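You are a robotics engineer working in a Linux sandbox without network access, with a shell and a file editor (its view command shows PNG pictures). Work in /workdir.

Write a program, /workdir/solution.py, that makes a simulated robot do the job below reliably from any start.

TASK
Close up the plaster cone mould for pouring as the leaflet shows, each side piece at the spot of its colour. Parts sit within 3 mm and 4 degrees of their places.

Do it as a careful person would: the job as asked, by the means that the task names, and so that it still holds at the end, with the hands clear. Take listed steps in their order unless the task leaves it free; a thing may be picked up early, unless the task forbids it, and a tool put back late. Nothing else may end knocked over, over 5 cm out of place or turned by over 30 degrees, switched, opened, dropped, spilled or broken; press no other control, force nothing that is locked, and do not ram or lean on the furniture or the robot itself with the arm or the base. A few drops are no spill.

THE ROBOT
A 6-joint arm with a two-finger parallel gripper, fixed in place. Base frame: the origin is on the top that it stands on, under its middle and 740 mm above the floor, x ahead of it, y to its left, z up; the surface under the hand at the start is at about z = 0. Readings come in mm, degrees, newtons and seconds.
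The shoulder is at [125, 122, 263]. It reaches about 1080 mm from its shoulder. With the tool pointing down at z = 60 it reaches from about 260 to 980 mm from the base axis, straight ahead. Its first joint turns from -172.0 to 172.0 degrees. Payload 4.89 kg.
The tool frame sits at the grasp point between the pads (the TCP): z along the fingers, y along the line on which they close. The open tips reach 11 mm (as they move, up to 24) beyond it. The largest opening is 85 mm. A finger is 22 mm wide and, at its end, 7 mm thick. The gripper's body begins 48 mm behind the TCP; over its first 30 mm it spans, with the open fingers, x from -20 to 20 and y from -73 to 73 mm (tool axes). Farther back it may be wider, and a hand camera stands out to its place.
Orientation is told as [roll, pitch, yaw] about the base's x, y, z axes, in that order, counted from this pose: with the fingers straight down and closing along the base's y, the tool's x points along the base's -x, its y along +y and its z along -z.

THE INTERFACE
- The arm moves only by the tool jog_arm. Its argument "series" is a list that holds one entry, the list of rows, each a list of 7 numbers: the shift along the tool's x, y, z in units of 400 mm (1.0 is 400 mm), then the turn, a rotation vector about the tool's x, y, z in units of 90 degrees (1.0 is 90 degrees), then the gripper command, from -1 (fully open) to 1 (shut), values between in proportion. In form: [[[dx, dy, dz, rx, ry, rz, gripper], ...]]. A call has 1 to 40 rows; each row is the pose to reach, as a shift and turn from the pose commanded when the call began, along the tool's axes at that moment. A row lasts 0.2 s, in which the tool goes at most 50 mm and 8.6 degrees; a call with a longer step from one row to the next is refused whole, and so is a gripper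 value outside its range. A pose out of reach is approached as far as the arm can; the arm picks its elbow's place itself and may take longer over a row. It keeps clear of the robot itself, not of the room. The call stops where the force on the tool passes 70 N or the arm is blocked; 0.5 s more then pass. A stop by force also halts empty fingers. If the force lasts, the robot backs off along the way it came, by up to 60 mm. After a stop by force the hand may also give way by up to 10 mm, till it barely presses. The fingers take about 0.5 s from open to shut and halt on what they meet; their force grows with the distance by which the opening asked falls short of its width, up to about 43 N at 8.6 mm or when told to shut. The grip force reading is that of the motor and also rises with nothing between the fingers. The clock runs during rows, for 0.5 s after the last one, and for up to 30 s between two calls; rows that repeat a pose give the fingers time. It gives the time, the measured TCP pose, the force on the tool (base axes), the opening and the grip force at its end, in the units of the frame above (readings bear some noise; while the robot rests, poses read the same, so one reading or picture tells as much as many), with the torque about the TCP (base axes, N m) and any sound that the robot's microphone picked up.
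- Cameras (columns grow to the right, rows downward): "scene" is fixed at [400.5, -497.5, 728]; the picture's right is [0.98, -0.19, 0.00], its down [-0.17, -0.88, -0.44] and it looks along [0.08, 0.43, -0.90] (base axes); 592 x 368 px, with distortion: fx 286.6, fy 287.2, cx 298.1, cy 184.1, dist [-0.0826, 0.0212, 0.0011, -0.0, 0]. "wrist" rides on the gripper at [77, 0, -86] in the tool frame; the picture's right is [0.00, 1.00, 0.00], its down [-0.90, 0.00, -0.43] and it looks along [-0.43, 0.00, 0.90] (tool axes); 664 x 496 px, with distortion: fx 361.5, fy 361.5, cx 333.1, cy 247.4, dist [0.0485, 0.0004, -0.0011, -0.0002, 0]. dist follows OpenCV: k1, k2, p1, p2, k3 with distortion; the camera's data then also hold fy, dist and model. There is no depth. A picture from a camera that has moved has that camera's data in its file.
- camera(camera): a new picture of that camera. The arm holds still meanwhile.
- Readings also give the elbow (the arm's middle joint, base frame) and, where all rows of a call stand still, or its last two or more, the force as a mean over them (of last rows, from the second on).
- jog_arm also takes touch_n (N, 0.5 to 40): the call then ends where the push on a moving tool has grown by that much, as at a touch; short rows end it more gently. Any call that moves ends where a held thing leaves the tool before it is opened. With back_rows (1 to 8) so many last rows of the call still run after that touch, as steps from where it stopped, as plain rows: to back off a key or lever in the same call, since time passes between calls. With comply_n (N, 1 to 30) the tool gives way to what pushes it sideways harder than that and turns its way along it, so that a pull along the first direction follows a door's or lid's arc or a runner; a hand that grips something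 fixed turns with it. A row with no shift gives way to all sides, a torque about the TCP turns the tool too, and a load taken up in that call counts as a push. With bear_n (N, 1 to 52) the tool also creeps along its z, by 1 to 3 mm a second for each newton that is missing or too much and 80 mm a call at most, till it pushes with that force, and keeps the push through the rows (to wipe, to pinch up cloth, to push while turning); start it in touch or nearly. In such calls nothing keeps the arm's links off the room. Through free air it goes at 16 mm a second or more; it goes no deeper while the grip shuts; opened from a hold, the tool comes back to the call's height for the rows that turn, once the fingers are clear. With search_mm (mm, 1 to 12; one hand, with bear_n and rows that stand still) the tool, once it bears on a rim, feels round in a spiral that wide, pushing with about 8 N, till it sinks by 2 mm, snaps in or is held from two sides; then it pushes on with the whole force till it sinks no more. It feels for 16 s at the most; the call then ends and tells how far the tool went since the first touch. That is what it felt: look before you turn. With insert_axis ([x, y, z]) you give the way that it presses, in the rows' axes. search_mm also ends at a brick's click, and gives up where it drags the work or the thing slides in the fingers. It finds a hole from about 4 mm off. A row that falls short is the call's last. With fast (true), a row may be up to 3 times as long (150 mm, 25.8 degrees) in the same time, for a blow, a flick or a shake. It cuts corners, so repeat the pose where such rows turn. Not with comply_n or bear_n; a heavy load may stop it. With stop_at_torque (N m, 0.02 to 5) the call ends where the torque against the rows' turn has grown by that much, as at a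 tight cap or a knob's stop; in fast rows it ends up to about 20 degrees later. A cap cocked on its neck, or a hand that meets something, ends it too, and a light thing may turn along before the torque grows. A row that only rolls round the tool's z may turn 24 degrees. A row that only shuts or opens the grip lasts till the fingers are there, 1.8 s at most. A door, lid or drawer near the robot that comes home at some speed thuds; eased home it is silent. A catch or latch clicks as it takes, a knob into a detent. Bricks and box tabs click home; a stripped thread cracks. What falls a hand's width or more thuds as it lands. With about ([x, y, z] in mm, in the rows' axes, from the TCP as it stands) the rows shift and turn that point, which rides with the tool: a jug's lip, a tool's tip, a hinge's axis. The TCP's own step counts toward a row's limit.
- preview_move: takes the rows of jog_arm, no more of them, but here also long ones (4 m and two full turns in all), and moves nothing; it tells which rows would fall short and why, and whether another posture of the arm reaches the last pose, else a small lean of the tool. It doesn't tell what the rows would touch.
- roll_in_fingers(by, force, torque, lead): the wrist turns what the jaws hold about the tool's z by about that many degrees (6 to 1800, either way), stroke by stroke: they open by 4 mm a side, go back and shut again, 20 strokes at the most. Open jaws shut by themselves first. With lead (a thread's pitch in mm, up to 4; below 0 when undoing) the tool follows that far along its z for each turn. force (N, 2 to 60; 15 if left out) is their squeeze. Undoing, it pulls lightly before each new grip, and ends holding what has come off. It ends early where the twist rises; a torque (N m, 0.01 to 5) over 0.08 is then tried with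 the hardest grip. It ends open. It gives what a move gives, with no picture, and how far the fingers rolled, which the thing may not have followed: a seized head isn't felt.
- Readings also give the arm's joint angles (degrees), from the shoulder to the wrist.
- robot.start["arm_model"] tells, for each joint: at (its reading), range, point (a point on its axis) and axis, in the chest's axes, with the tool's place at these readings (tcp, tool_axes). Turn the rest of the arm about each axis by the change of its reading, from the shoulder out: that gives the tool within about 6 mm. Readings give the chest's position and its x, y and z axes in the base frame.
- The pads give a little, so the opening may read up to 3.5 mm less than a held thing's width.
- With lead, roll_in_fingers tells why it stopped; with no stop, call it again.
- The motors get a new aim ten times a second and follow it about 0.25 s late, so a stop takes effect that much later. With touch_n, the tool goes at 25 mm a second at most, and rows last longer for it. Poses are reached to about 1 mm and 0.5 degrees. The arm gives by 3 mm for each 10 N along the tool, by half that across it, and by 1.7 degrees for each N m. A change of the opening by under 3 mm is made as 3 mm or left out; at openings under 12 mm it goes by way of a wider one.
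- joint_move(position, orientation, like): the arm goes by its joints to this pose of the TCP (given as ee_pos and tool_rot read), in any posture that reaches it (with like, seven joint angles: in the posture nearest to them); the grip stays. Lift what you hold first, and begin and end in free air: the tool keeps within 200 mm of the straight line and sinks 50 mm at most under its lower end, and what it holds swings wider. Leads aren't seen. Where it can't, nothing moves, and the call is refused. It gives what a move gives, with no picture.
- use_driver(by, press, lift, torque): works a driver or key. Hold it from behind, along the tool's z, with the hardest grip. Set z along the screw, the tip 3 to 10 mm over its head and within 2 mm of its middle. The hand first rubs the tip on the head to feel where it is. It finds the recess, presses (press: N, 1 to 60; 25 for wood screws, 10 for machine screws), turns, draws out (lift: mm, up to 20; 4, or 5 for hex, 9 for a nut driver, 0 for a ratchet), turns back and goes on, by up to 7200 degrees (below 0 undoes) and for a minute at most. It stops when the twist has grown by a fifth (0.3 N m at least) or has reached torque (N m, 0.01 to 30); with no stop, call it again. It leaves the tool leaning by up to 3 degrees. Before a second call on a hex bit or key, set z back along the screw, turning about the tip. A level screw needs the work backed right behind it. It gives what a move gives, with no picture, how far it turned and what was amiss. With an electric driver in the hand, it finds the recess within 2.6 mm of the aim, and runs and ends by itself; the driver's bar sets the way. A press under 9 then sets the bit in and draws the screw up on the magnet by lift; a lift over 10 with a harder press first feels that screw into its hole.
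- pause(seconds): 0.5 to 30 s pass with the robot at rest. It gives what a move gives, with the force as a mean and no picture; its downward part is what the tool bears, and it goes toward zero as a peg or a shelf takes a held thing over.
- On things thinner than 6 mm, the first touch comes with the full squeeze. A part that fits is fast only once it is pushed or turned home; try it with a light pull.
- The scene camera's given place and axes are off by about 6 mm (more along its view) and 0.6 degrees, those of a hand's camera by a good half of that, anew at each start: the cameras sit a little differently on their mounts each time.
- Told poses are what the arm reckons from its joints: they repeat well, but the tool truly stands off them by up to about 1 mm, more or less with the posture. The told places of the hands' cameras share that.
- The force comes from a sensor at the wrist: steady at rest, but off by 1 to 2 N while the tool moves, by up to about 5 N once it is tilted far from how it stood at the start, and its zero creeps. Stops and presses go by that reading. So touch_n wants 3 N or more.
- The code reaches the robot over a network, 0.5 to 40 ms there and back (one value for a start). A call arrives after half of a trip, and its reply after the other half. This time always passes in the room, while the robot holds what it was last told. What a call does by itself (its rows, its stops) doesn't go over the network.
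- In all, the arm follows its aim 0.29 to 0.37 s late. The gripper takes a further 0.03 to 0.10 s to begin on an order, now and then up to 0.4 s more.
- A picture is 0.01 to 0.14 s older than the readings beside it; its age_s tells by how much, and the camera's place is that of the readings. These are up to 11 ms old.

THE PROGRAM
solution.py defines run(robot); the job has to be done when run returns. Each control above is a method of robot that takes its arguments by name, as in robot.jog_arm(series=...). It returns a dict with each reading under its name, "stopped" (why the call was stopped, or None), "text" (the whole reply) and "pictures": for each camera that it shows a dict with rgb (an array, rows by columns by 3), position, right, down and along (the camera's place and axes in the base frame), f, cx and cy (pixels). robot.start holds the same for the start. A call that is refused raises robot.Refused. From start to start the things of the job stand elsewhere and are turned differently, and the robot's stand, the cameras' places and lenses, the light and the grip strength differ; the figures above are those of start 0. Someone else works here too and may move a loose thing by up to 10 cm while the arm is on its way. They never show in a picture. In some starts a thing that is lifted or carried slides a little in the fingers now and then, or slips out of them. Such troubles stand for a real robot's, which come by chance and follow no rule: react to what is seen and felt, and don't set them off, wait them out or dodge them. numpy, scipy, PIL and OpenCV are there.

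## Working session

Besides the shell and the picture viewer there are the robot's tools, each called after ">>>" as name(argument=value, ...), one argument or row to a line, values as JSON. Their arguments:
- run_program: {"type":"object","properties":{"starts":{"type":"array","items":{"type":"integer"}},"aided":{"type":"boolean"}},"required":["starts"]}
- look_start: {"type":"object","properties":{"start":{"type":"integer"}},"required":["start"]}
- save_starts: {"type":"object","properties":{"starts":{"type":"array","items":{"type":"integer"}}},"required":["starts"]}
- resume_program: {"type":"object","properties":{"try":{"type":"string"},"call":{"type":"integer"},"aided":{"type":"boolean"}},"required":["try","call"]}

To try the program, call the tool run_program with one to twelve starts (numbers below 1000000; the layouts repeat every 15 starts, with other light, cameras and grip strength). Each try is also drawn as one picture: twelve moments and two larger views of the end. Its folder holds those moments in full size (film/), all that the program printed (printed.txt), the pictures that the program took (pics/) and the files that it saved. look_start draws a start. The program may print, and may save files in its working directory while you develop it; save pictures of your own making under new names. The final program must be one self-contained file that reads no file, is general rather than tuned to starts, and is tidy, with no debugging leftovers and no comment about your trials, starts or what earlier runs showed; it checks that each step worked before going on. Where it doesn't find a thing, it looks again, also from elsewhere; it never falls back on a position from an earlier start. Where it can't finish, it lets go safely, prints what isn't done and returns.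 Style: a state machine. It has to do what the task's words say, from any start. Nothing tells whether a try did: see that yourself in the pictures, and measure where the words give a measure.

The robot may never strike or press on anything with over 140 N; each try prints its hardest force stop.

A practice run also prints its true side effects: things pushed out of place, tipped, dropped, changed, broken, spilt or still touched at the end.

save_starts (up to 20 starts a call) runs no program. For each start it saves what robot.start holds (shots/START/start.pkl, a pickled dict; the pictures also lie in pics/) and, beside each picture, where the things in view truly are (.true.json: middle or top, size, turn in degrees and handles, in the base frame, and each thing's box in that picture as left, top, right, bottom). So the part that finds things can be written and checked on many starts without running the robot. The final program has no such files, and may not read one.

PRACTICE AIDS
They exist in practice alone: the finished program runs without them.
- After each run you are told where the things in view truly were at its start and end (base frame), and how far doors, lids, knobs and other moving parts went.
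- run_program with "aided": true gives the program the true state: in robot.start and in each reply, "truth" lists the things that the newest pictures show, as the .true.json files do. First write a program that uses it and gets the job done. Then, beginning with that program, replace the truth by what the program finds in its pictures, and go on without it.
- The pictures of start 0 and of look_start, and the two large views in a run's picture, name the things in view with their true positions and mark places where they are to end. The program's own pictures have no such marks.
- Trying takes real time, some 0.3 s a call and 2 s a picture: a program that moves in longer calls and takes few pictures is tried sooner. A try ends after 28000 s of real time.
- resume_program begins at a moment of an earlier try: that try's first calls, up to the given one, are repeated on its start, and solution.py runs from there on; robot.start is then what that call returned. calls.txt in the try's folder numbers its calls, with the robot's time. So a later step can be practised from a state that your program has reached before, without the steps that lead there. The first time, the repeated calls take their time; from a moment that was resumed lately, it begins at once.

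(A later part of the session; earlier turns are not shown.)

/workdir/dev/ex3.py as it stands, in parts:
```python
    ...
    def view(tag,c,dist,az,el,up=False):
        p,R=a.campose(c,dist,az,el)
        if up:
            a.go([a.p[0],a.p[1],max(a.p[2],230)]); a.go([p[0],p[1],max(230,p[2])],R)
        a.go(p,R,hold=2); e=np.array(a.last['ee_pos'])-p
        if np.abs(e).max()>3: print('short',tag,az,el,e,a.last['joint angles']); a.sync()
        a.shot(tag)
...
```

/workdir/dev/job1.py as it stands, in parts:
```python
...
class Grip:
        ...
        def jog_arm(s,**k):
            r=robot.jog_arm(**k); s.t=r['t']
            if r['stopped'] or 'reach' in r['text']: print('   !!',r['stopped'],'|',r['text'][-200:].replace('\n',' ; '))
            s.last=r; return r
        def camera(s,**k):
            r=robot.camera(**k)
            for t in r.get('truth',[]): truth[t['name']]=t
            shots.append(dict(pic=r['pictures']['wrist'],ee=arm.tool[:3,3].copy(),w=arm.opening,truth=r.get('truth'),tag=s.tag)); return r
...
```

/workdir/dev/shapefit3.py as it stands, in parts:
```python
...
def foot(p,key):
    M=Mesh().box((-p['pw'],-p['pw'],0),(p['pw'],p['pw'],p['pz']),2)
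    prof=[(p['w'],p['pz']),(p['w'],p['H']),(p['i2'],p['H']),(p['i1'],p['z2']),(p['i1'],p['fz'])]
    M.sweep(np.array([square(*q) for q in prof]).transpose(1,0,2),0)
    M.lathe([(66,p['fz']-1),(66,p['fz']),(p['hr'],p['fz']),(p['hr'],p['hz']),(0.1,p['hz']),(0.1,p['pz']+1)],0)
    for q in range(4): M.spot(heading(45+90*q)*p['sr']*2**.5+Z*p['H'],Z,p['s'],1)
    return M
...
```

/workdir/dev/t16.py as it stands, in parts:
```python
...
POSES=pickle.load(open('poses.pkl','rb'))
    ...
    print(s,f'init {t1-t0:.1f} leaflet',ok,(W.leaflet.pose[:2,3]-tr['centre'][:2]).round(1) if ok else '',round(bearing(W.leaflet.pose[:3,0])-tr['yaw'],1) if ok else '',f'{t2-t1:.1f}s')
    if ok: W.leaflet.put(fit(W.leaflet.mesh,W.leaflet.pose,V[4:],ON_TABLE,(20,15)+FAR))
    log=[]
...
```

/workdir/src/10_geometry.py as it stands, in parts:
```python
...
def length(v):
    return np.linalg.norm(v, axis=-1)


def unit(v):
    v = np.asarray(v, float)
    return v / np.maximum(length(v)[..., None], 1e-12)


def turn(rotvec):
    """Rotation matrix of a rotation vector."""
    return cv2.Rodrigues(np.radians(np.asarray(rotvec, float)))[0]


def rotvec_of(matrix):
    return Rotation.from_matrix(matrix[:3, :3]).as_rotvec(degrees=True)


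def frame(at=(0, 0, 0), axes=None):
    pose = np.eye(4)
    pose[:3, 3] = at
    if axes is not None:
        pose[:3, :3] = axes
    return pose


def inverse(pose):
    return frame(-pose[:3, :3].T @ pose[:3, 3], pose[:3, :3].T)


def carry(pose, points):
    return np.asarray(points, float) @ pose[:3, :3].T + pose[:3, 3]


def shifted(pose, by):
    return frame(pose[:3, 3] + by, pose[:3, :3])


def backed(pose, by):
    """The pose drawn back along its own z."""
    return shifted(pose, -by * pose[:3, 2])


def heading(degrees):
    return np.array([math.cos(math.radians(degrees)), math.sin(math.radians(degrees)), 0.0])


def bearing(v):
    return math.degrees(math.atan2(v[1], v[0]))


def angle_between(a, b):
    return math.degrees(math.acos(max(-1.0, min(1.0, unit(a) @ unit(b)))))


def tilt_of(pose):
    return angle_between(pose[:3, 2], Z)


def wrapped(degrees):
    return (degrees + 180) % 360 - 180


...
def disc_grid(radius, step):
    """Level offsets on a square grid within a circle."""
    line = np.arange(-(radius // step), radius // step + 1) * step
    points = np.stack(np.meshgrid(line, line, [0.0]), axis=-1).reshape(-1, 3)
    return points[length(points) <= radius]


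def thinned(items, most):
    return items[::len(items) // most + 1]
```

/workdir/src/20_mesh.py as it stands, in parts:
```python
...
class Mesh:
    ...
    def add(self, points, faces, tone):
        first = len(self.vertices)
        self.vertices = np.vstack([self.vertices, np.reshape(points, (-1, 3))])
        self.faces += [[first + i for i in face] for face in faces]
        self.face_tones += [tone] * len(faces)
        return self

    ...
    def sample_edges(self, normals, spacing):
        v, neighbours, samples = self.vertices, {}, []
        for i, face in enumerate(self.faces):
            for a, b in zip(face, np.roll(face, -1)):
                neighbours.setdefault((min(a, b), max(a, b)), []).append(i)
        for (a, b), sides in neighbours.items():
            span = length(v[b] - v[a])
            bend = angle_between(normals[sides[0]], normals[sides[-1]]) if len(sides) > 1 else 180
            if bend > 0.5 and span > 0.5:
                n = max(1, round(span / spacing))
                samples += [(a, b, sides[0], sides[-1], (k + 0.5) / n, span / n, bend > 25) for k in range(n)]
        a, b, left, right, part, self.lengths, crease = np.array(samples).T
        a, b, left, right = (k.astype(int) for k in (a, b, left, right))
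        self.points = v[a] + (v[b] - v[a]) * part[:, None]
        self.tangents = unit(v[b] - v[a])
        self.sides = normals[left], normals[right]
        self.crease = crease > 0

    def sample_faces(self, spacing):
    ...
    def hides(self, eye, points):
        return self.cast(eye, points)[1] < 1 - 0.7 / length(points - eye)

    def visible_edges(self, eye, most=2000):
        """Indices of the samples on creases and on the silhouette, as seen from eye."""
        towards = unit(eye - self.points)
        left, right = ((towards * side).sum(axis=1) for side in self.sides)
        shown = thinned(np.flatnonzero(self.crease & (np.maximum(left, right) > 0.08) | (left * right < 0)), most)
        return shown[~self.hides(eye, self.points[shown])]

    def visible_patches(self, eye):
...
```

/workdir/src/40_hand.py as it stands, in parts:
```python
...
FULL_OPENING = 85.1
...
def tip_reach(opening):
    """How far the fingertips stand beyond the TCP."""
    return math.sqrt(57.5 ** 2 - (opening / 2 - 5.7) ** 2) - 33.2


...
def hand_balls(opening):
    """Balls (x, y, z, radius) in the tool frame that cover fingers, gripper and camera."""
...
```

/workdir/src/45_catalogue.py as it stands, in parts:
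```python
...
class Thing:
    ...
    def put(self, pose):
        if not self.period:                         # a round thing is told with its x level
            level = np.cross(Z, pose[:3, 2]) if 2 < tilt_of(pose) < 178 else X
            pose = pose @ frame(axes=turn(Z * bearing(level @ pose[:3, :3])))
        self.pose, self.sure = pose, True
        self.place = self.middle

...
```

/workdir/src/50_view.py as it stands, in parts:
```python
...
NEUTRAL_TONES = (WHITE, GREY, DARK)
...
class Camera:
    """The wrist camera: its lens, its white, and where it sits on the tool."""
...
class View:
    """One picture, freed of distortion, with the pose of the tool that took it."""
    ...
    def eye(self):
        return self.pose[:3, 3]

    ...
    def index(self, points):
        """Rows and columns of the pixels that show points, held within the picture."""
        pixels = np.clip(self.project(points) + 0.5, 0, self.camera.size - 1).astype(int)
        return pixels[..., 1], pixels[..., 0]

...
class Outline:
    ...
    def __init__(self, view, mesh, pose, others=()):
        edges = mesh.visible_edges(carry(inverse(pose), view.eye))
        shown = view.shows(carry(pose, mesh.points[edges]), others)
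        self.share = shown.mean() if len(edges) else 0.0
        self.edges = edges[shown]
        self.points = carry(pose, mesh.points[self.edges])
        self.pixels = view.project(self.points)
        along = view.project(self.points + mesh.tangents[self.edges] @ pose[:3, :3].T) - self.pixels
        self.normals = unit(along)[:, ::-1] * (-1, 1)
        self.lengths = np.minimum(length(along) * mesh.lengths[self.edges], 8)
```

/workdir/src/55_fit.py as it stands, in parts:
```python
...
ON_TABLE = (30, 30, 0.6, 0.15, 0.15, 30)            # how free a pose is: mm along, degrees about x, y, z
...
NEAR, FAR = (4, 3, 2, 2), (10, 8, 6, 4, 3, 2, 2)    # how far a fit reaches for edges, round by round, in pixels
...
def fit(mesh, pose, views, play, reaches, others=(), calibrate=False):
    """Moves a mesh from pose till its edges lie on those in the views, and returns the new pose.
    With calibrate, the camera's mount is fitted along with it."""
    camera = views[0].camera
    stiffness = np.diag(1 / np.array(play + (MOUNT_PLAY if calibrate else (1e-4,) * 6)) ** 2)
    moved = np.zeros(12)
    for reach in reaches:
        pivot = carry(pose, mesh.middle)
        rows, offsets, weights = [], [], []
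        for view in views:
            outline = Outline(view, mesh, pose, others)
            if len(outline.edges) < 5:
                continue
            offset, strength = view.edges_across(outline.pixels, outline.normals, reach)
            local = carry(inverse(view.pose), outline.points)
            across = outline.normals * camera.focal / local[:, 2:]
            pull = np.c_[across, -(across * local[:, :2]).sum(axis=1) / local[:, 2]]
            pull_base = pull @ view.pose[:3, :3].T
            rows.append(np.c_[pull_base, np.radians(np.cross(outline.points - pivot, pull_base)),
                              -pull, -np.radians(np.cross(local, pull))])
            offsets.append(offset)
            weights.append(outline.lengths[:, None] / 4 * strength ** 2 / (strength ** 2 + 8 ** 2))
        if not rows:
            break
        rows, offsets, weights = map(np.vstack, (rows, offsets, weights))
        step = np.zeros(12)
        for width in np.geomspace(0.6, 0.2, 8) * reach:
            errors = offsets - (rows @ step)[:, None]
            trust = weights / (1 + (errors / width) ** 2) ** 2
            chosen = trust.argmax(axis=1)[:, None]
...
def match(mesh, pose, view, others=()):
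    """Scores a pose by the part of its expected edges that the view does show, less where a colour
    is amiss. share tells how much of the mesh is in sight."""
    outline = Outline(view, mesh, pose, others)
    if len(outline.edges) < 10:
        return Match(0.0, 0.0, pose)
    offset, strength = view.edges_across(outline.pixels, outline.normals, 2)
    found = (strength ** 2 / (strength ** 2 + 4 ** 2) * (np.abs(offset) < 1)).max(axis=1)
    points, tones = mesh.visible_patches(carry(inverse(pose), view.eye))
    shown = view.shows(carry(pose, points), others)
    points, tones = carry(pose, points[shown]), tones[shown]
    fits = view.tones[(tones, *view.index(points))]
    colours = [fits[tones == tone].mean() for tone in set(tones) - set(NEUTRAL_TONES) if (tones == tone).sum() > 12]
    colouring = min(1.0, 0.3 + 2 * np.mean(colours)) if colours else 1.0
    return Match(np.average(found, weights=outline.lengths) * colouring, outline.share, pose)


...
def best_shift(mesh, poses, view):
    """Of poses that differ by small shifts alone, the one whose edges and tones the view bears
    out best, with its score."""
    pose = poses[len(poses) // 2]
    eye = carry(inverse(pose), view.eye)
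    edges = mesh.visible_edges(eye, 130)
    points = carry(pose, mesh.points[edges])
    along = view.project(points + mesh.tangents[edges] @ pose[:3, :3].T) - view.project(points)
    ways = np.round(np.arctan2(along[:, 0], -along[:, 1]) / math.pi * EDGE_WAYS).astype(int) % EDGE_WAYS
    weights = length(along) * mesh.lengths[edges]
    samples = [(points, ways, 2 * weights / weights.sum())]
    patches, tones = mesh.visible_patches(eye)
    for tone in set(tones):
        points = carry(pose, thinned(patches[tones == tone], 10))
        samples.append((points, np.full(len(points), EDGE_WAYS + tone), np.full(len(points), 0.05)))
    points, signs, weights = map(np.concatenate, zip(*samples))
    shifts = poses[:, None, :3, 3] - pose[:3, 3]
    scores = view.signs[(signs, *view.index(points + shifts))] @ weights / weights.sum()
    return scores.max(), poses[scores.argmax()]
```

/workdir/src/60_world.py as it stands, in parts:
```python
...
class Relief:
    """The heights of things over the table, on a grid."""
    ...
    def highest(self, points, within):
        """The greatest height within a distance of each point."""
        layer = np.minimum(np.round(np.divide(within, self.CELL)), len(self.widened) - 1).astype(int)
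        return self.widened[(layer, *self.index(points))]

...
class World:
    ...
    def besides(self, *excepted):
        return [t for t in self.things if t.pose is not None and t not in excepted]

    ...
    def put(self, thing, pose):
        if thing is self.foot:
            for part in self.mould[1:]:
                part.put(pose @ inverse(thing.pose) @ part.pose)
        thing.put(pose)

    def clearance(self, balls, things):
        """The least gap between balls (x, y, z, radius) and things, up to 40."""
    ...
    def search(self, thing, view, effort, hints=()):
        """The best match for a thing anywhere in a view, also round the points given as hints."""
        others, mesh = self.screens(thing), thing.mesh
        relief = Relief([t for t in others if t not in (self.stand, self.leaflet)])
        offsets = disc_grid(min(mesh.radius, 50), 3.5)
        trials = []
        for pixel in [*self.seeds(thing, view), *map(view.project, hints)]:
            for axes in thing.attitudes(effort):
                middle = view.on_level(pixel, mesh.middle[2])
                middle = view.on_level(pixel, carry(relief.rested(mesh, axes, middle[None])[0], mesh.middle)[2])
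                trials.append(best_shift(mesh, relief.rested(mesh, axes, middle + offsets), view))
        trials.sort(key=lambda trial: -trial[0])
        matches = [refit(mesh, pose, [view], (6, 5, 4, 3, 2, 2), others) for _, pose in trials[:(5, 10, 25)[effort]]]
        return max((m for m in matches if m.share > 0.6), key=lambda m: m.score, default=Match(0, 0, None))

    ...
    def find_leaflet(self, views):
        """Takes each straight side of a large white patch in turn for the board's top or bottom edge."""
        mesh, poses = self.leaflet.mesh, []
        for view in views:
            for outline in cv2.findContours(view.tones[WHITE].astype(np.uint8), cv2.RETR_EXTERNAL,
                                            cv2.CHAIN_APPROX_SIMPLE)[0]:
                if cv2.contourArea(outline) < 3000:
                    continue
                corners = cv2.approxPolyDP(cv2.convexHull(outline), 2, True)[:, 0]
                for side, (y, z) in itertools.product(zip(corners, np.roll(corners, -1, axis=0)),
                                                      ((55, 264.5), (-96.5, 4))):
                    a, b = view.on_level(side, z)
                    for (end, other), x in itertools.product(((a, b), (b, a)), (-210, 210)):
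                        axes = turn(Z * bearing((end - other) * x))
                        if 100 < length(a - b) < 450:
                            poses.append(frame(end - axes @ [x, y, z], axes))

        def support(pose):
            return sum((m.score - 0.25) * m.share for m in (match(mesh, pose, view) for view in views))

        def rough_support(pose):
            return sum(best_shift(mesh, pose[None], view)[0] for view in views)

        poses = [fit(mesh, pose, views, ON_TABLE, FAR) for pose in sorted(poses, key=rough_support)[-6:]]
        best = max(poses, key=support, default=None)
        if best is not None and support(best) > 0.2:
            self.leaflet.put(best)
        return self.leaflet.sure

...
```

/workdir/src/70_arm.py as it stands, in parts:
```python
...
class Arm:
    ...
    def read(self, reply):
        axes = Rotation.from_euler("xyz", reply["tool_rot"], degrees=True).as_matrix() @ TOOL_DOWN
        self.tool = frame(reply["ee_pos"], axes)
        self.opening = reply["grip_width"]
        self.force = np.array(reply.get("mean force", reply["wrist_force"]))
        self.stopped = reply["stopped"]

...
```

View /workdir/dev/img/z.png

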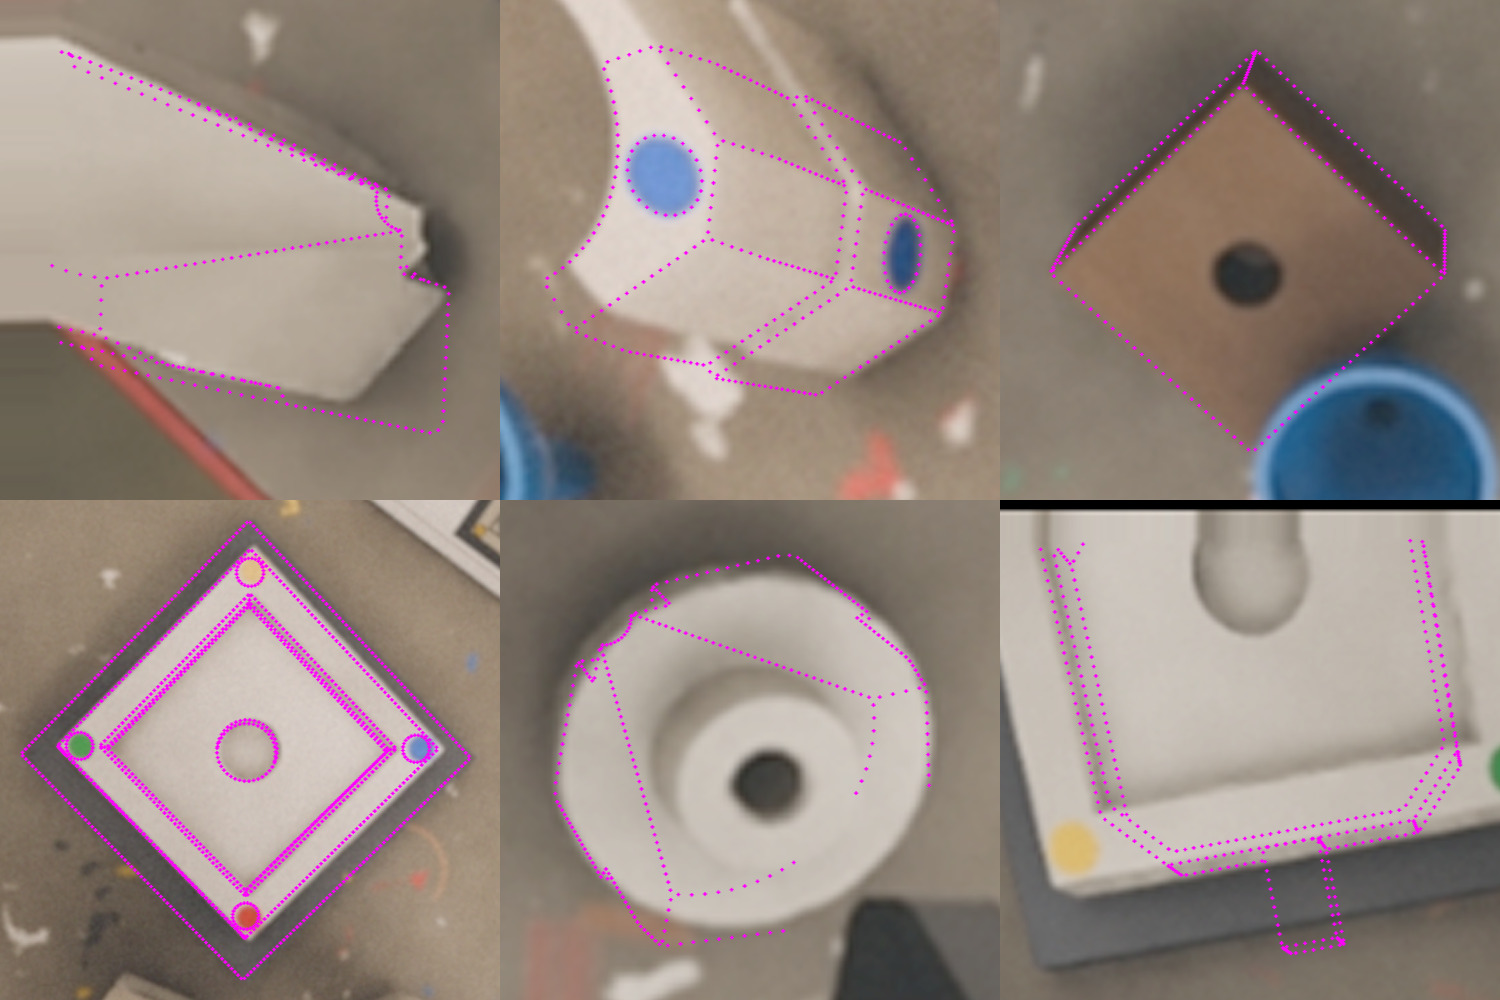

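```bash
cd /workdir && python - <<'EOF'
s=open('src/20_mesh.py').read()
s=s.replace('''                samples += [(a, b, sides[0], sides[-1], (k + 0.5) / n, span / n, bend > 25) for k in range(n)]
        a, b, left, right, part, self.lengths, crease = np.array(samples).T
''','''                hollow = (v[self.faces[sides[-1]]].mean(axis=0) - v[a]) @ normals[sides[0]] > 0.01
                samples += [(a, b, sides[0], sides[-1], (k + 0.5) / n, span / n, bend, hollow) for k in range(n)]
        a, b, left, right, part, self.lengths, bend, hollow = np.array(samples).T
''')
s=s.replace("        self.crease = crease > 0\n","        self.crease = bend > 25\n        self.faint = (bend < 60) | (hollow > 0)\n")
s=s.replace('''        """Indices of the samples on creases and on the silhouette, as seen from eye."""
        towards = unit(eye - self.points)
        left, right = ((towards * side).sum(axis=1) for side in self.sides)
        shown = thinned(np.flatnonzero(self.crease & (np.maximum(left, right) > 0.08) | (left * right < 0)), most)
        return shown[~self.hides(eye, self.points[shown])]
''','''        """Indices of the samples on creases and on the silhouette, as seen from eye, and their
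        weights: their lengths, less on faint creases."""
        towards = unit(eye - self.points)
        left, right = ((towards * side).sum(axis=1) for side in self.sides)
        silhouette = left * right < 0
        shown = thinned(np.flatnonzero(self.crease & (np.maximum(left, right) > 0.08) | silhouette), most)
        shown = shown[~self.hides(eye, self.points[shown])]
        return shown, (self.lengths * np.where(self.faint & ~silhouette, 0.25, 1))[shown]
''')
open('src/20_mesh.py','w').write(s)
s=open('src/50_view.py').read()
s=s.replace("edges = mesh.visible_edges(carry(inverse(pose), view.eye))","edges, weights = mesh.visible_edges(carry(inverse(pose), view.eye))")
s=s.replace("self.lengths = np.minimum(length(along) * mesh.lengths[self.edges], 8)","self.weights = np.minimum(length(along), 3) * weights[shown]")
open('src/50_view.py','w').write(s)
s=open('src/55_fit.py').read()
s=s.replace("outline.lengths","outline.weights").replace("edges = mesh.visible_edges(eye, 130)","edges, weights = mesh.visible_edges(eye, 130)").replace("weights = length(along) * mesh.lengths[edges]","weights = weights * length(along)")
s=s.replace('''    colouring = min(1.0, 0.3 + 2 * np.mean(colours)) if colours else 1.0
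''','''    unseen = 0.85 if set(mesh.face_tones) - set(NEUTRAL_TONES) else 1.0
    colouring = min(1.0, 0.3 + 2 * np.mean(colours)) if colours else unseen
''')
open('src/55_fit.py','w').write(s)
s=open('src/60_world.py').read()
s=s.replace("if m.share > 0.6)","if m.share > 0.75)")
s=s.replace("            self.leaflet.put(best)\n","            self.leaflet.put(fit(mesh, best, views, ON_TABLE, FAR, calibrate=True))\n")
open('src/60_world.py','w').write(s)
s=open('dev/t16.py').read()
s=s.replace("    if ok: W.leaflet.put(","    d=inverse(POSES[s][1])@cam.mount; d0=inverse(POSES[s][1])@cam.told_mount; print('    mount err',d[:3,3].round(1),rotvec_of(d).round(2),'was',d0[:3,3].round(1),rotvec_of(d0).round(2))\n    if ok: W.leaflet.put(")
open('dev/t16.py','w').write(s)
EOF
cd dev && (python t16.py 105 107 108 109 111 112 113 > /tmp/a.txt & python t16.py 114 115 116 117 118 119 > /tmp/b.txt; wait; cat /tmp/a.txt /tmp/b.txt)
```

```text
105 init 0.5 leaflet True [2.6 0.2] -0.6 1.7s
    mount err [ 0.9 -0.8  2.5] [ 0.  -0.2  0.3] was [-0.6  2.4  5.2] [ 0.15 -0.3   0.28]
    tip in@0:0.79 blue p@0:0.86 yellow@0:0.77 cover@0:0.72 funnel@0:0.93 block@0:0.86 plaste@0:0.97 red pi@1:0.83 green @1:0.86 foot@2:0.83 hoop@3:0.86 plaste@4:0.39 plaste@5:0.96 MISSING [] 22.9s
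107 init 0.5 leaflet True [0.3 0.8] -0.2 1.7s
    mount err [ 0.5 -3.   0.9] [-0.31 -0.09  0.04] was [ 4.4 -1.3  3.8] [ 0.07  0.01 -0.02]
    foot@0:0.76 tip in@0:0.85 blue p@0:0.71 yellow@0:0.86 cover@0:0.59 funnel@0:0.82 block@0:0.88 plaste@0:0.96 red pi@1:0.84 green @1:0.81 hoop@1:0.72 plaste@5:0.95 MISSING [] 19.3s
108 init 0.5 leaflet True [1.  0.7] 0.0 1.4s
    mount err [-1.2  0.2  2.2] [0.18 0.21 0.06] was [-1.1  0.5  2.3] [0.27 0.26 0.13]
    tip in@0:0.91 yellow@0:0.87 cover@0:0.70 block@0:0.87 plaste@0:0.98 plaste@0:0.98 foot@1:0.81 blue p@1:0.85 funnel@1:0.88 green @2:0.44!!(247,4) red pi@3:0.86 green @3:0.80 hoop@3:0.81 MISSING [] 28.4s
109 init 0.5 leaflet True [0.6 0.4] -0.4 1.6s
    mount err [ 0.8 -0.5  0.3] [-0.03 -0.08 -0.02] was [-2.6 -0.9 -0.6] [ 0.14 -0.02 -0.01]
    blue p@0:0.88 green @0:0.35!!(358,23) cover@0:0.64 funnel@0:0.88 block@0:0.86 plaste@0:0.92 foot@1:0.71 tip in@1:0.92 yellow@1:0.84 green @1:0.89 red pi@3:0.76 hoop@3:0.86 plaste@4:0.37 plaste@5:0.97 MISSING [] 28.8s
111 init 0.5 leaflet True [-0.8 -0.9] 0.0 1.7s
    mount err [11.  -1.6  2.9] [ 0.04 -1.05 -0.03] was [ 4.2  0.4 -5.5] [0.32 0.03 0.64]
    tip in@0:0.90 blue p@0:0.82 yellow@0:0.68 cover@0:0.68 funnel@0:0.68 block@0:0.88 plaste@0:0.97 foot@1:0.79 green @2:0.39!!(277,18) red pi@3:0.79 green @3:0.79 hoop@3:0.75 plaste@5:0.95 MISSING [] 24.2s
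112 init 0.4 leaflet True [-1.6 -0.6] -0.3 1.2s
    mount err [ 0.1 -0.8  1.1] [-0.09  0.05 -0.17] was [-0.5 -3.1  1.1] [-0.14 -0.13 -0.24]
    blue p@0:0.86 cover@0:0.76 funnel@0:0.86 block@0:0.89 plaste@0:0.98 plaste@0:0.95 foot@1:0.74 tip in@1:0.91 yellow@1:0.91 green @1:0.89 red pi@2:0.79 hoop@3:0.83 MISSING [] 20.6s
113 init 0.5 leaflet True [ 1.7 -1.3] 0.5 1.5s
    mount err [-2.1 -0.3  2.6] [ 0.05  0.29 -0.04] was [-4.5 -0.7 -1.8] [-0.08  0.36  0.05]
    blue p@0:0.88 cover@0:0.76 funnel@0:0.90 block@0:0.91 plaste@0:0.96 foot@1:0.74 tip in@1:0.90 yellow@1:0.88 green @2:0.43!!(310,141) red pi@3:0.85 green @3:0.83 hoop@3:0.83 plaste@5:0.97 MISSING [] 25.8s
114 init 0.5 leaflet True [-0.1  0.4] -0.0 1.7s
    mount err [-2.1 -1.4 -0.6] [-0.24  0.13  0.44] was [-5.1 -3.7 -5.5] [-0.04  0.01  0.52]
    blue p@0:0.85 yellow@0:0.77 cover@0:0.64 funnel@0:0.92 block@0:0.74 plaste@0:0.95 plaste@0:0.95 foot@1:0.68 tip in@1:0.88 red pi@1:0.79 green @1:0.82 hoop@3:0.77 MISSING [] 21.3s
115 init 0.5 leaflet True [-1.2  0.1] -0.1 1.5s
    mount err [ 0.1  0.1 -1.1] [-0.07  0.01 -0.11] was [-0.   1.2 -3.5] [-0.09  0.26  0.01]
    tip in@0:0.90 blue p@0:0.81 yellow@0:0.92 green @0:0.78 cover@0:0.66 funnel@0:0.79 block@0:0.72!!(26,0) plaste@0:0.81 foot@1:0.74 red pi@1:0.80 hoop@3:0.77 plaste@5:0.96 MISSING [] 23.7s
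116 init 0.5 leaflet True [0.2 0.2] -0.1 1.4s
    mount err [ 0.9 -0.6  0.2] [-0.03 -0.09  0.06] was [ 2.   1.1 -6.5] [ 0.14 -0.16 -0.1 ]
    tip in@0:0.96 blue p@0:0.35!!(200,92) yellow@0:0.82 cover@0:0.68 funnel@0:0.86 block@0:0.83 plaste@0:0.98 plaste@0:0.97 foot@1:0.77 blue p@1:0.89 red pi@2:0.77 green @3:0.96 hoop@3:0.81 MISSING [] 27.6s
117 init 0.5 leaflet True [0.3 0.4] 0.4 1.6s
    mount err [ 2.4 -0.1 -1.3] [-0.1  -0.1  -0.49] was [ 0.8 -1.5 -3.5] [-0.36 -0.05 -0.28]
    blue p@0:0.75 yellow@0:0.79 cover@0:0.63 funnel@0:0.84 block@0:0.85 plaste@0:0.94 foot@1:0.67 tip in@1:0.88 green @1:0.83 red pi@2:0.80 hoop@3:0.81 plaste@5:0.95 MISSING [] 23.0s
118 init 0.6 leaflet True [ 0.2 -0.6] 0.6 1.3s
    mount err [-1.3 -1.2  2.9] [-0.07  0.26 -0.49] was [-0.2 -2.9 -1.8] [-0.03  0.1  -0.53]
    tip in@0:0.93 blue p@0:0.81 yellow@0:0.80 cover@0:0.68 block@0:0.87 plaste@0:0.97 foot@1:0.67 green @1:0.85 red pi@2:0.69 hoop@3:0.87 plaste@5:0.96 MISSING ['funnel'] 24.1s
119 init 0.4 leaflet True [-2.2  0.4] -0.2 1.3s
    mount err [ 0.9 -0.9  1. ] [-0.01 -0.15 -0.04] was [ 2.7 -2.4  0.9] [-0.04 -0.08 -0.13]
    blue p@0:0.87 yellow@0:0.81 cover@0:0.61 funnel@0:0.92 block@0:0.87 plaste@0:0.98 plaste@0:0.39 foot@1:0.67 tip in@1:0.84 green @1:0.87 red pi@3:0.80 hoop@3:0.83 plaste@5:0.97 MISSING [] 24.5s
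```

```bash
cd /workdir && python - <<'EOF'
s=open('src/55_fit.py').read()
s=s.replace("    moved = np.zeros(12)\n","    off_mount = inverse(camera.told_mount) @ camera.mount\n    moved = np.r_[np.zeros(6), off_mount[:3, 3], rotvec_of(off_mount)] * calibrate\n")
open('src/55_fit.py','w').write(s)
s=open('src/45_catalogue.py').read()
a=s.index("        if not self.period:                         # a round"); b=s.index("        self.pose, self.sure = pose, True")
s=s[:a]+s[b:]
open('src/45_catalogue.py','w').write(s)
EOF
cat > src/70_arm.py <<'EOF'

# ---------------------------------------------------------------- the arm

UPPER_ARM, FOREARM, SIDE_STEP, WRIST_LINK, HAND_LENGTH = 425.0, 392.0, 127.0, 100.0, 242.0
HOUSING_OFFSET, HOUSING_RADIUS = 145.0, 70.0
POSTURE_LIMITS = np.array([(-109, 150), (150, 1000), (-200, 800), (-40, 70), (-55, 55), (-168, 168)]).T
TOOL_DOWN = np.diag([-1.0, 1.0, -1.0])


class Halted(Exception):
    """A step could not be carried through."""


def straight(start, goal, spacing=8.0):
    """Poses on the straight line between two poses, without the first."""
    shift, spin = goal[:3, 3] - start[:3, 3], rotvec_of(goal @ inverse(start))
    n = math.ceil(max(length(shift) / spacing, length(spin) / spacing * 3, 1))
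    return [frame(start[:3, 3] + shift * k / n, turn(spin * k / n) @ start[:3, :3]) for k in range(1, n + 1)]


class Arm:
    """Kinematics and moves. A posture is the swing of the first joint, the wrist's reach and
    height from the shoulder, and the hand's pitch, sideways tilt and roll."""

    def __init__(self, robot):
        self.robot = robot
        self.shoulder = np.add(robot.start["chest position"], robot.start["arm_model"]["point"][0])
        self.read(robot.start)
        self.asked_opening = FULL_OPENING
        self.camera = Camera(robot.start["pictures"]["wrist"], self.tool)

    def read(self, reply):
        axes = Rotation.from_euler("xyz", reply["tool_rot"], degrees=True).as_matrix() @ TOOL_DOWN
        self.tool = frame(reply["ee_pos"], axes)
        self.opening = reply["grip_width"]
        self.stopped = reply.get("stopped")

    def look(self):
        picture = self.robot.camera(camera="wrist")["pictures"]["wrist"]
        return View(self.camera, picture, self.tool[:3, 3], self.opening)

    def posture_of(self, tool):
        x, _, z = tool[:3, :3].T
        wrist = tool[:3, 3] - HAND_LENGTH * z - self.shoulder
        swing = bearing(wrist) - math.degrees(math.asin(SIDE_STEP / max(math.hypot(*wrist[:2]), SIDE_STEP)))
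        out, left = heading(swing), heading(swing + 90)
        pitch = math.atan2(z @ out, -z[2])
        link = out * math.cos(pitch) + Z * math.sin(pitch)
        angles = pitch, math.asin(max(-1, min(1, z @ left))), math.atan2(tool[:3, 1] @ link, -link @ x)
        return np.array([swing, wrist @ out, wrist[2], *np.degrees(angles)])

    def tool_at(self, posture):
        swing, reach, height, pitch, tilt, roll = posture
        axes = turn(Z * swing) @ turn(-Y * pitch) @ turn(X * tilt) @ TOOL_DOWN @ turn(Z * roll)
        wrist = self.shoulder + heading(swing) * reach + heading(swing + 90) * SIDE_STEP + Z * height
        return frame(wrist + HAND_LENGTH * axes[:, 2], axes)

    def links(self, tool):
        """Balls (x, y, z, radius) that cover the arm, or None if the pose is out of reach."""
        posture = self.posture_of(tool)
        swing, reach, height, pitch = posture[:4]
        wrist = np.array([reach, 0, height]) - WRIST_LINK * heading(pitch)[[0, 2, 1]]
        span = length(wrist)
        cramped = (wrist[0] < np.interp(wrist[2], (-100, 0, 80, 200), (180, 170, 140, 85))
                   or height < 350 and reach < 240 - 1.3 * pitch)
        if cramped or not 200 < span < 808 or (posture != np.clip(posture, *POSTURE_LIMITS)).any():
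            return None
        rise = math.acos((UPPER_ARM ** 2 + span ** 2 - FOREARM ** 2) / (2 * UPPER_ARM * span))
        elbow = turn(-Y * math.degrees(rise)) @ wrist * UPPER_ARM / span
        parts = np.arange(1, 9)[:, None] / 8
        middles = np.vstack([Y * HOUSING_OFFSET, wrist + Y * 30, wrist + Y * SIDE_STEP,
                             elbow * parts + Y * 138, wrist + (elbow - wrist) * parts])
        return np.c_[carry(frame(self.shoulder, turn(Z * swing)), middles),
                     [HOUSING_RADIUS, 62, 62] + [60] * 8 + [52] * 8]

    def swept(self, start, goal):
        """Poses between two poses, even in posture, without the first."""
        first, last = self.posture_of(start), self.posture_of(goal)
        change = np.abs(last - first)
        way = math.radians(change[0]) * (max(first[1], last[1]) + 150) + change[1] + change[2]
        n = math.ceil(max(way / 8, (change[0] + change[3:].sum()) / 2, 1))
        return [self.tool_at(first + (last - first) * k / n) for k in range(1, n + 1)]

    def run_along(self, path, pace, rest=0, **options):
        """Runs along closely spaced poses, by pace mm a row at most, and rests for some rows at
        the end. Tells whether it ran without a stop."""
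        path = list(path)
        while path:
            here, rows, last, ahead = inverse(self.tool), [], np.zeros(6), np.zeros(6)
            while path and len(rows) < 38 - rest and length(ahead[3:]) < 150:
                step = here @ path.pop(0)
                row = np.r_[step[:3, 3], rotvec_of(step)]
                if length((row - last)[:3]) > pace or length((row - last)[3:]) > min(8.3, pace / 3 + 2):
                    rows, last = rows + [ahead], ahead
                ahead = row
            rows += [ahead] * (1 if path else 1 + rest)
            grip = 1 - 2 * self.asked_opening / FULL_OPENING
            series = [[*(row[:3] / 400).tolist(), *(row[3:] / 90).tolist(), grip] for row in rows]
            try:
                self.read(self.robot.jog_arm(series=[series], **options))
            except self.robot.Refused as refusal:
                raise Halted(f"a move was refused: {refusal}") from refusal
            if self.stopped:
                return False
        return True

    def follow(self, path, pace=40.0):
        if not self.run_along(path, pace):
            raise Halted(self.stopped)
        if length((path[-1] - self.tool)[:3, 3]) > 8 or length(rotvec_of(path[-1] @ inverse(self.tool))) > 4:
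            raise Halted("the arm fell short of its goal")

    def go(self, goal, pace=40.0):
        self.follow(straight(self.tool, goal, min(pace / 2, 8)), pace)

    def feel(self, goal, touch, pace=4.0):
        """Goes straight towards goal till it touches something; tells whether it got there."""
        return self.run_along(straight(self.tool, goal, pace / 2), pace, touch_n=touch)

    def settle(self, goal, within=0.3):
        """Goes to goal, and again while the joints' friction leaves it aside of it."""
        for _ in range(4):
            self.go(goal, 12)
            if length((goal - self.tool)[:2, 3]) < within:
                break

    def set_fingers(self, opening):
        self.asked_opening = float(np.clip(opening, 0, FULL_OPENING))
        self.run_along([self.tool], 10, rest=2)

EOF
cat > src/75_pilot.py <<'EOF'

# ---------------------------------------------------------------- planning the moves

CARRY_HEIGHT = 13                                   # a part is carried low, so that a slip does no harm
Move = collections.namedtuple("Move", "grip opening base target stages")


def hand_at(tool, opening):
    balls = hand_balls(round(min(opening, FULL_OPENING)))
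    return np.c_[carry(tool, balls[:, :3]), balls[:, 3]]


def grip_depth(mesh, grip):
    """How far a thing reaches in between the fingers."""
    points = carry(inverse(grip.tool), mesh.surface)
    return tip_reach(grip.width) - points[np.abs(points[:, 0]) < 14, 2].min()


class Pilot:
    """Plans and makes the moves of the empty hand, and chooses grips."""

    def __init__(self, arm, world):
        self.arm, self.world = arm, world

    def gap(self, tool, opening, things):
        """The least gap between the robot and things; far below zero if the pose is out of reach."""
        links = self.arm.links(tool)
        if links is None:
            return -999.0
        return min(self.world.clearance(hand_at(tool, opening), things),
                   self.world.clearance(links, [t for t in things if t is not self.world.stand]))

    def way_to(self, goal):
        """A path up, over and down to goal that keeps clear of all things, or None."""
        arm, things = self.arm, self.world.besides()
        opening = max(arm.opening, arm.asked_opening)
        least = min(18, *(self.gap(pose, opening, things) - 2 for pose in (arm.tool, goal)))
        for height in (170, 240, 320, 400):
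            up, over = (shifted(pose, Z * max(0, height - pose[2, 3])) for pose in (arm.tool, goal))
            path = straight(arm.tool, up) + arm.swept(up, over) + straight(over, goal)
            if all(self.gap(pose, opening, things) >= least for pose in path[::3]):
                return path
        return None

    def travel(self, goal):
        path = self.way_to(goal)
        if path is None:
            raise Halted("there is no clear way")
        self.arm.follow(path)

    def look_at(self, target, distance, side=None, slope=70):
        """Takes a view of a point, looking towards the bearing side if it can; None if no place allows it."""
        arm, leaflet, poses = self.arm, self.world.leaflet, []
        now = arm.posture_of(arm.tool)
        for azimuth, elevation in itertools.product(range(0, 360, 20), (85, 70, 57, 45, 35)):
            along = heading(azimuth) * math.cos(math.radians(elevation)) - Z * math.sin(math.radians(elevation))
            right, eye = heading(azimuth + 90), target - along * distance
            tool = frame(eye, np.array([right, np.cross(along, right), along]).T) @ inverse(arm.camera.mount)
            if tool[2, 3] < 140 or arm.links(tool) is None:
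                continue
            cost = abs(elevation - slope) + tilt_of(tool @ frame(axes=TOOL_DOWN)) / 4
            cost += np.abs(arm.posture_of(tool) - now)[[0, 5]].sum() / 15
            cost += 0 if side is None else abs(wrapped(azimuth - side)) / 2
            to_leaflet = inverse(leaflet.pose)
            cost += 150 * leaflet.mesh.hides(carry(to_leaflet, eye), carry(to_leaflet, target + disc_grid(70, 35))).mean()
            poses.append((cost, tool))
        for _, tool in sorted(poses, key=lambda pose: pose[0]):
            path = self.gap(tool, FULL_OPENING, self.world.besides()) > 15 and self.way_to(tool)
            if path:
                arm.asked_opening = FULL_OPENING
                arm.follow(path)
                return arm.look()
        return None

    def strain(self, tool):
        """How awkward a pose is; infinite if it is out of reach."""
        if self.arm.links(tool) is None:
            return math.inf
        return angle_between(tool[:3, 2], -Z) + max(0, abs(self.arm.posture_of(tool)[5]) - 145)

    def has_room(self, tool, grip, opening, near, far, margin):
        """Whether the open hand can come to tool along its z, and shut there. It may pass closely
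        by the things near, and keeps margin from the things far."""
        shut = hand_at(tool, grip.width)
        if (shut[:, 2] - shut[:, 3]).min() < 2:
            return False
        return all(self.gap(backed(tool, back), opening, near) > 1 and self.gap(backed(tool, back), opening, far) > margin
                   for back in (0, 10, 22, 40, 70, 100))

    def seat_goals(self, part):
        return [(self.world.foot, part.seat @ frame(axes=turn(Z * yaw)), part.stages)
                for yaw in range(0, 360, part.period or 15)]

    def parking_goals(self, part, tilt):
        """Poses, so tilted, on free places of the table near the part and the foot."""
        world, mesh = self.world, part.mesh
        places = part.middle * (1, 1, 0) + disc_grid(330, 22)
        relief, outside = Relief(world.besides(part)), world.outside()
        room = sum((relief.highest(places, within) == 0) * 1 for within in range(30, 91, 10))
        reach = length((places - self.arm.shoulder)[:, :2])
        costs = (np.abs(length((places - part.middle)[:, :2]) - 70) + length(places - world.foot.middle) / 2 - 45 * room
                 + 4 * np.maximum(outside(places) + 45, 0) + 2 * np.maximum(np.abs(reach - 540) - 150, 0))
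        costs[(room * 10 + 20 < mesh.radius - 10) | (length((places - part.middle)[:, :2]) < 45)] = math.inf
        goals = []
        for _ in range(3):
            place = places[costs.argmin()]
            costs[length(places - place) < 80] = math.inf
            for yaw, spin in itertools.product(range(0, 360, 20), range(0, part.period if tilt else 0, 90) or [0]):
                axes = turn(Z * yaw) @ turn(X * tilt) @ turn(Z * spin)
                at = (place - axes @ mesh.middle) * (1, 1, 0) - Z * (mesh.corners @ axes[2]).min()
                goals.append((world.stand, frame(at, axes), [Z * CARRY_HEIGHT]))
        return goals

    def moves(self, part, goals, margin, spare, failures):
        """The moves that take a part to one of the goals, the easiest first. The fingers open by
        spare; failures counts how often each grip has come to nothing."""
        world, picks, pairs = self.world, [], []
        seating = goals[0][0] is world.foot
        for grip in part.grips:
            if grip.seats or not seating:
                in_sight = carry(inverse(grip.tool), part.mesh.middle)[0]
                cost = grip.cost + self.strain(part.pose @ grip.tool) - 0.3 * in_sight + 12 * failures[id(grip)]
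                picks += [(cost, grip)] * (cost < math.inf)
        picks = (pick for pick in sorted(picks, key=lambda pick: pick[0])
                 if self.has_room(part.pose @ pick[1].tool, pick[1], pick[1].width + spare,
                                  [part], world.besides(part), margin))
        for cost, grip in itertools.islice(picks, 150):
            roll = self.arm.posture_of(part.pose @ grip.tool)[5]
            for base, target, stages in goals:
                tool = base.pose @ target @ grip.tool
                if tool[2, 2] < -0.15:
                    total = cost + self.strain(tool) + abs(self.arm.posture_of(tool)[5] - roll) / 20
                    pairs += [(total, Move(grip, min(grip.width + spare, FULL_OPENING), base, target, stages))] * (total < math.inf)
        near = [t for t in world.mould if t is not part] if seating else []
        for _, move in sorted(pairs, key=lambda pair: pair[0])[:400]:
            tools = [move.base.pose @ shifted(move.target, stage) @ move.grip.tool for stage in (0, move.stages[0])]
            if all(self.has_room(tool, move.grip, move.grip.width + 12, near, world.besides(part, *near), margin)
                   for tool in tools):
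                yield move


class Route:
    """The way of a held part from one pose to another: round things rather than over them, as low
    as they allow, and away from the table's edge."""
    STEP = 14

    def __init__(self, pilot, part, hold, width, goal):
        self.arm, self.world, self.mesh, self.hold = pilot.arm, pilot.world, part.mesh, hold
        self.start, self.goal = part.pose, goal
        self.ends = carry(self.start, self.mesh.middle), carry(goal, self.mesh.middle)
        self.relief, self.outside = Relief(self.world.besides(part)), self.world.outside()
        body = np.vstack([thinned(self.mesh.corners, 80), thinned(self.mesh.surface, 120)])
        hand = hand_at(inverse(hold), width)
        self.body = len(body)
        self.points = np.vstack([body] + [hand[:, :3]] * 3) - self.mesh.middle
        self.widths, self.depths = (np.concatenate([np.zeros(len(body))] + [hand[:, 3] * part for part in parts])
                                    for parts in ((0.5, 0.85, 1), (1, 0.87, 0.53)))
        change = goal @ inverse(self.start)
        quaternion = Rotation.from_matrix(change[:3, :3]).as_quat()
        yaw = math.degrees(2 * math.atan2(quaternion[2], quaternion[3]))
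        self.tipping = rotvec_of(turn(-Z * yaw) @ change[:3, :3])
        first, last = (self.arm.posture_of(pose @ inverse(hold)) for pose in (self.start, goal))
        by_joints = (last[0] - first[0]) - (last[5] - first[5])
        self.yaw = by_joints + wrapped(yaw - by_joints)

    def pose_over(self, place, margin):
        """The part's lowest safe pose over a place, and how high above the table that is."""
        gone, left = (length((place - end)[:2]) for end in self.ends)
        progress = min(1, max(0, (gone + 1e-3) / (gone + left + 1e-3) - 0.08) / 0.75)
        axes = turn(Z * self.yaw * progress) @ turn(self.tipping * progress) @ self.start[:3, :3]
        points = self.points @ axes.T + place * (1, 1, 0)
        under = self.relief.highest(points, self.widths + min(margin, gone / 3, 3 + left / 3))
        z = (under + self.depths - points[:, 2]).max() + CARRY_HEIGHT
        return frame([*place[:2], z] - axes @ self.mesh.middle, axes), z + points[:self.body, 2].min()

    def passable(self, pose):
        links = self.arm.links(pose @ inverse(self.hold))
        return links is not None and self.world.clearance(links, [self.world.leaflet]) > 0

    def places(self):
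        """The cheapest chain of grid places, searched from the goal back to the start."""
        start, goal = (end * (1, 1, 0) for end in self.ends)

        def place_of(cell):
            return goal + self.STEP * np.array([*cell, 0])

        @functools.lru_cache(maxsize=None)
        def height_at(cell):
            place = place_of(cell)
            if length(place - start) + length(place - goal) > length(goal - start) + 400:
                return None
            pose, height = self.pose_over(place, 14)
            return height if self.passable(pose) else None

        queue, came_from = [(0, 0, (0, 0), (0, 0), 0)], {}
        while queue:
            _, cost, cell, before, height = heapq.heappop(queue)
            if cell in came_from:
                continue
            came_from[cell] = before
            if length(place_of(cell) - start) < self.STEP * 1.2:
                chain = [start]
                while cell != (0, 0):
                    chain.append(place_of(cell))
                    cell = came_from[cell]
                return np.array(chain + [goal])
            for step in itertools.product((-1, 0, 1), repeat=2):
                ahead = cell[0] + step[0], cell[1] + step[1]
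                if ahead not in came_from and (level := height_at(ahead)) is not None:
                    place = place_of(ahead)
                    rate = 1 + (level - CARRY_HEIGHT) / 12 + max(0, self.outside(place) + 25) / 20
                    total = cost + rate * self.STEP * math.hypot(*step) + 2 * abs(level - height)
                    heapq.heappush(queue, (total + length(place - start), total, ahead, cell, level))
        return None

    def poses(self):
        """Closely spaced poses along the way, or None if there is none."""
        chain = self.places()
        if chain is None:
            return None
        for _ in range(3):
            chain[1:-1] = (chain[:-2] + 2 * chain[1:-1] + chain[2:]) / 4
        n = max(3, math.ceil((abs(self.yaw) + length(self.tipping)) / 3 / (len(chain) - 1)))
        places = [a + (b - a) * k / n for a, b in zip(chain, chain[1:]) for k in range(n)] + [chain[-1]]
        poses = [self.pose_over(place, 6)[0] for place in places]
        heights = np.array([carry(pose, self.mesh.middle)[2] for pose in poses])
        lifts = ndimage.maximum_filter1d(heights, 5) - heights
        corners = [self.start] + [shifted(pose, Z * lift) for pose, lift in zip(poses, lifts)] + [self.goal]
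        way = [pose for a, b in zip(corners, corners[1:]) for pose in straight(a, b, 6)]
        return way if all(map(self.passable, way)) else None

EOF
```

```text
(no output)
```

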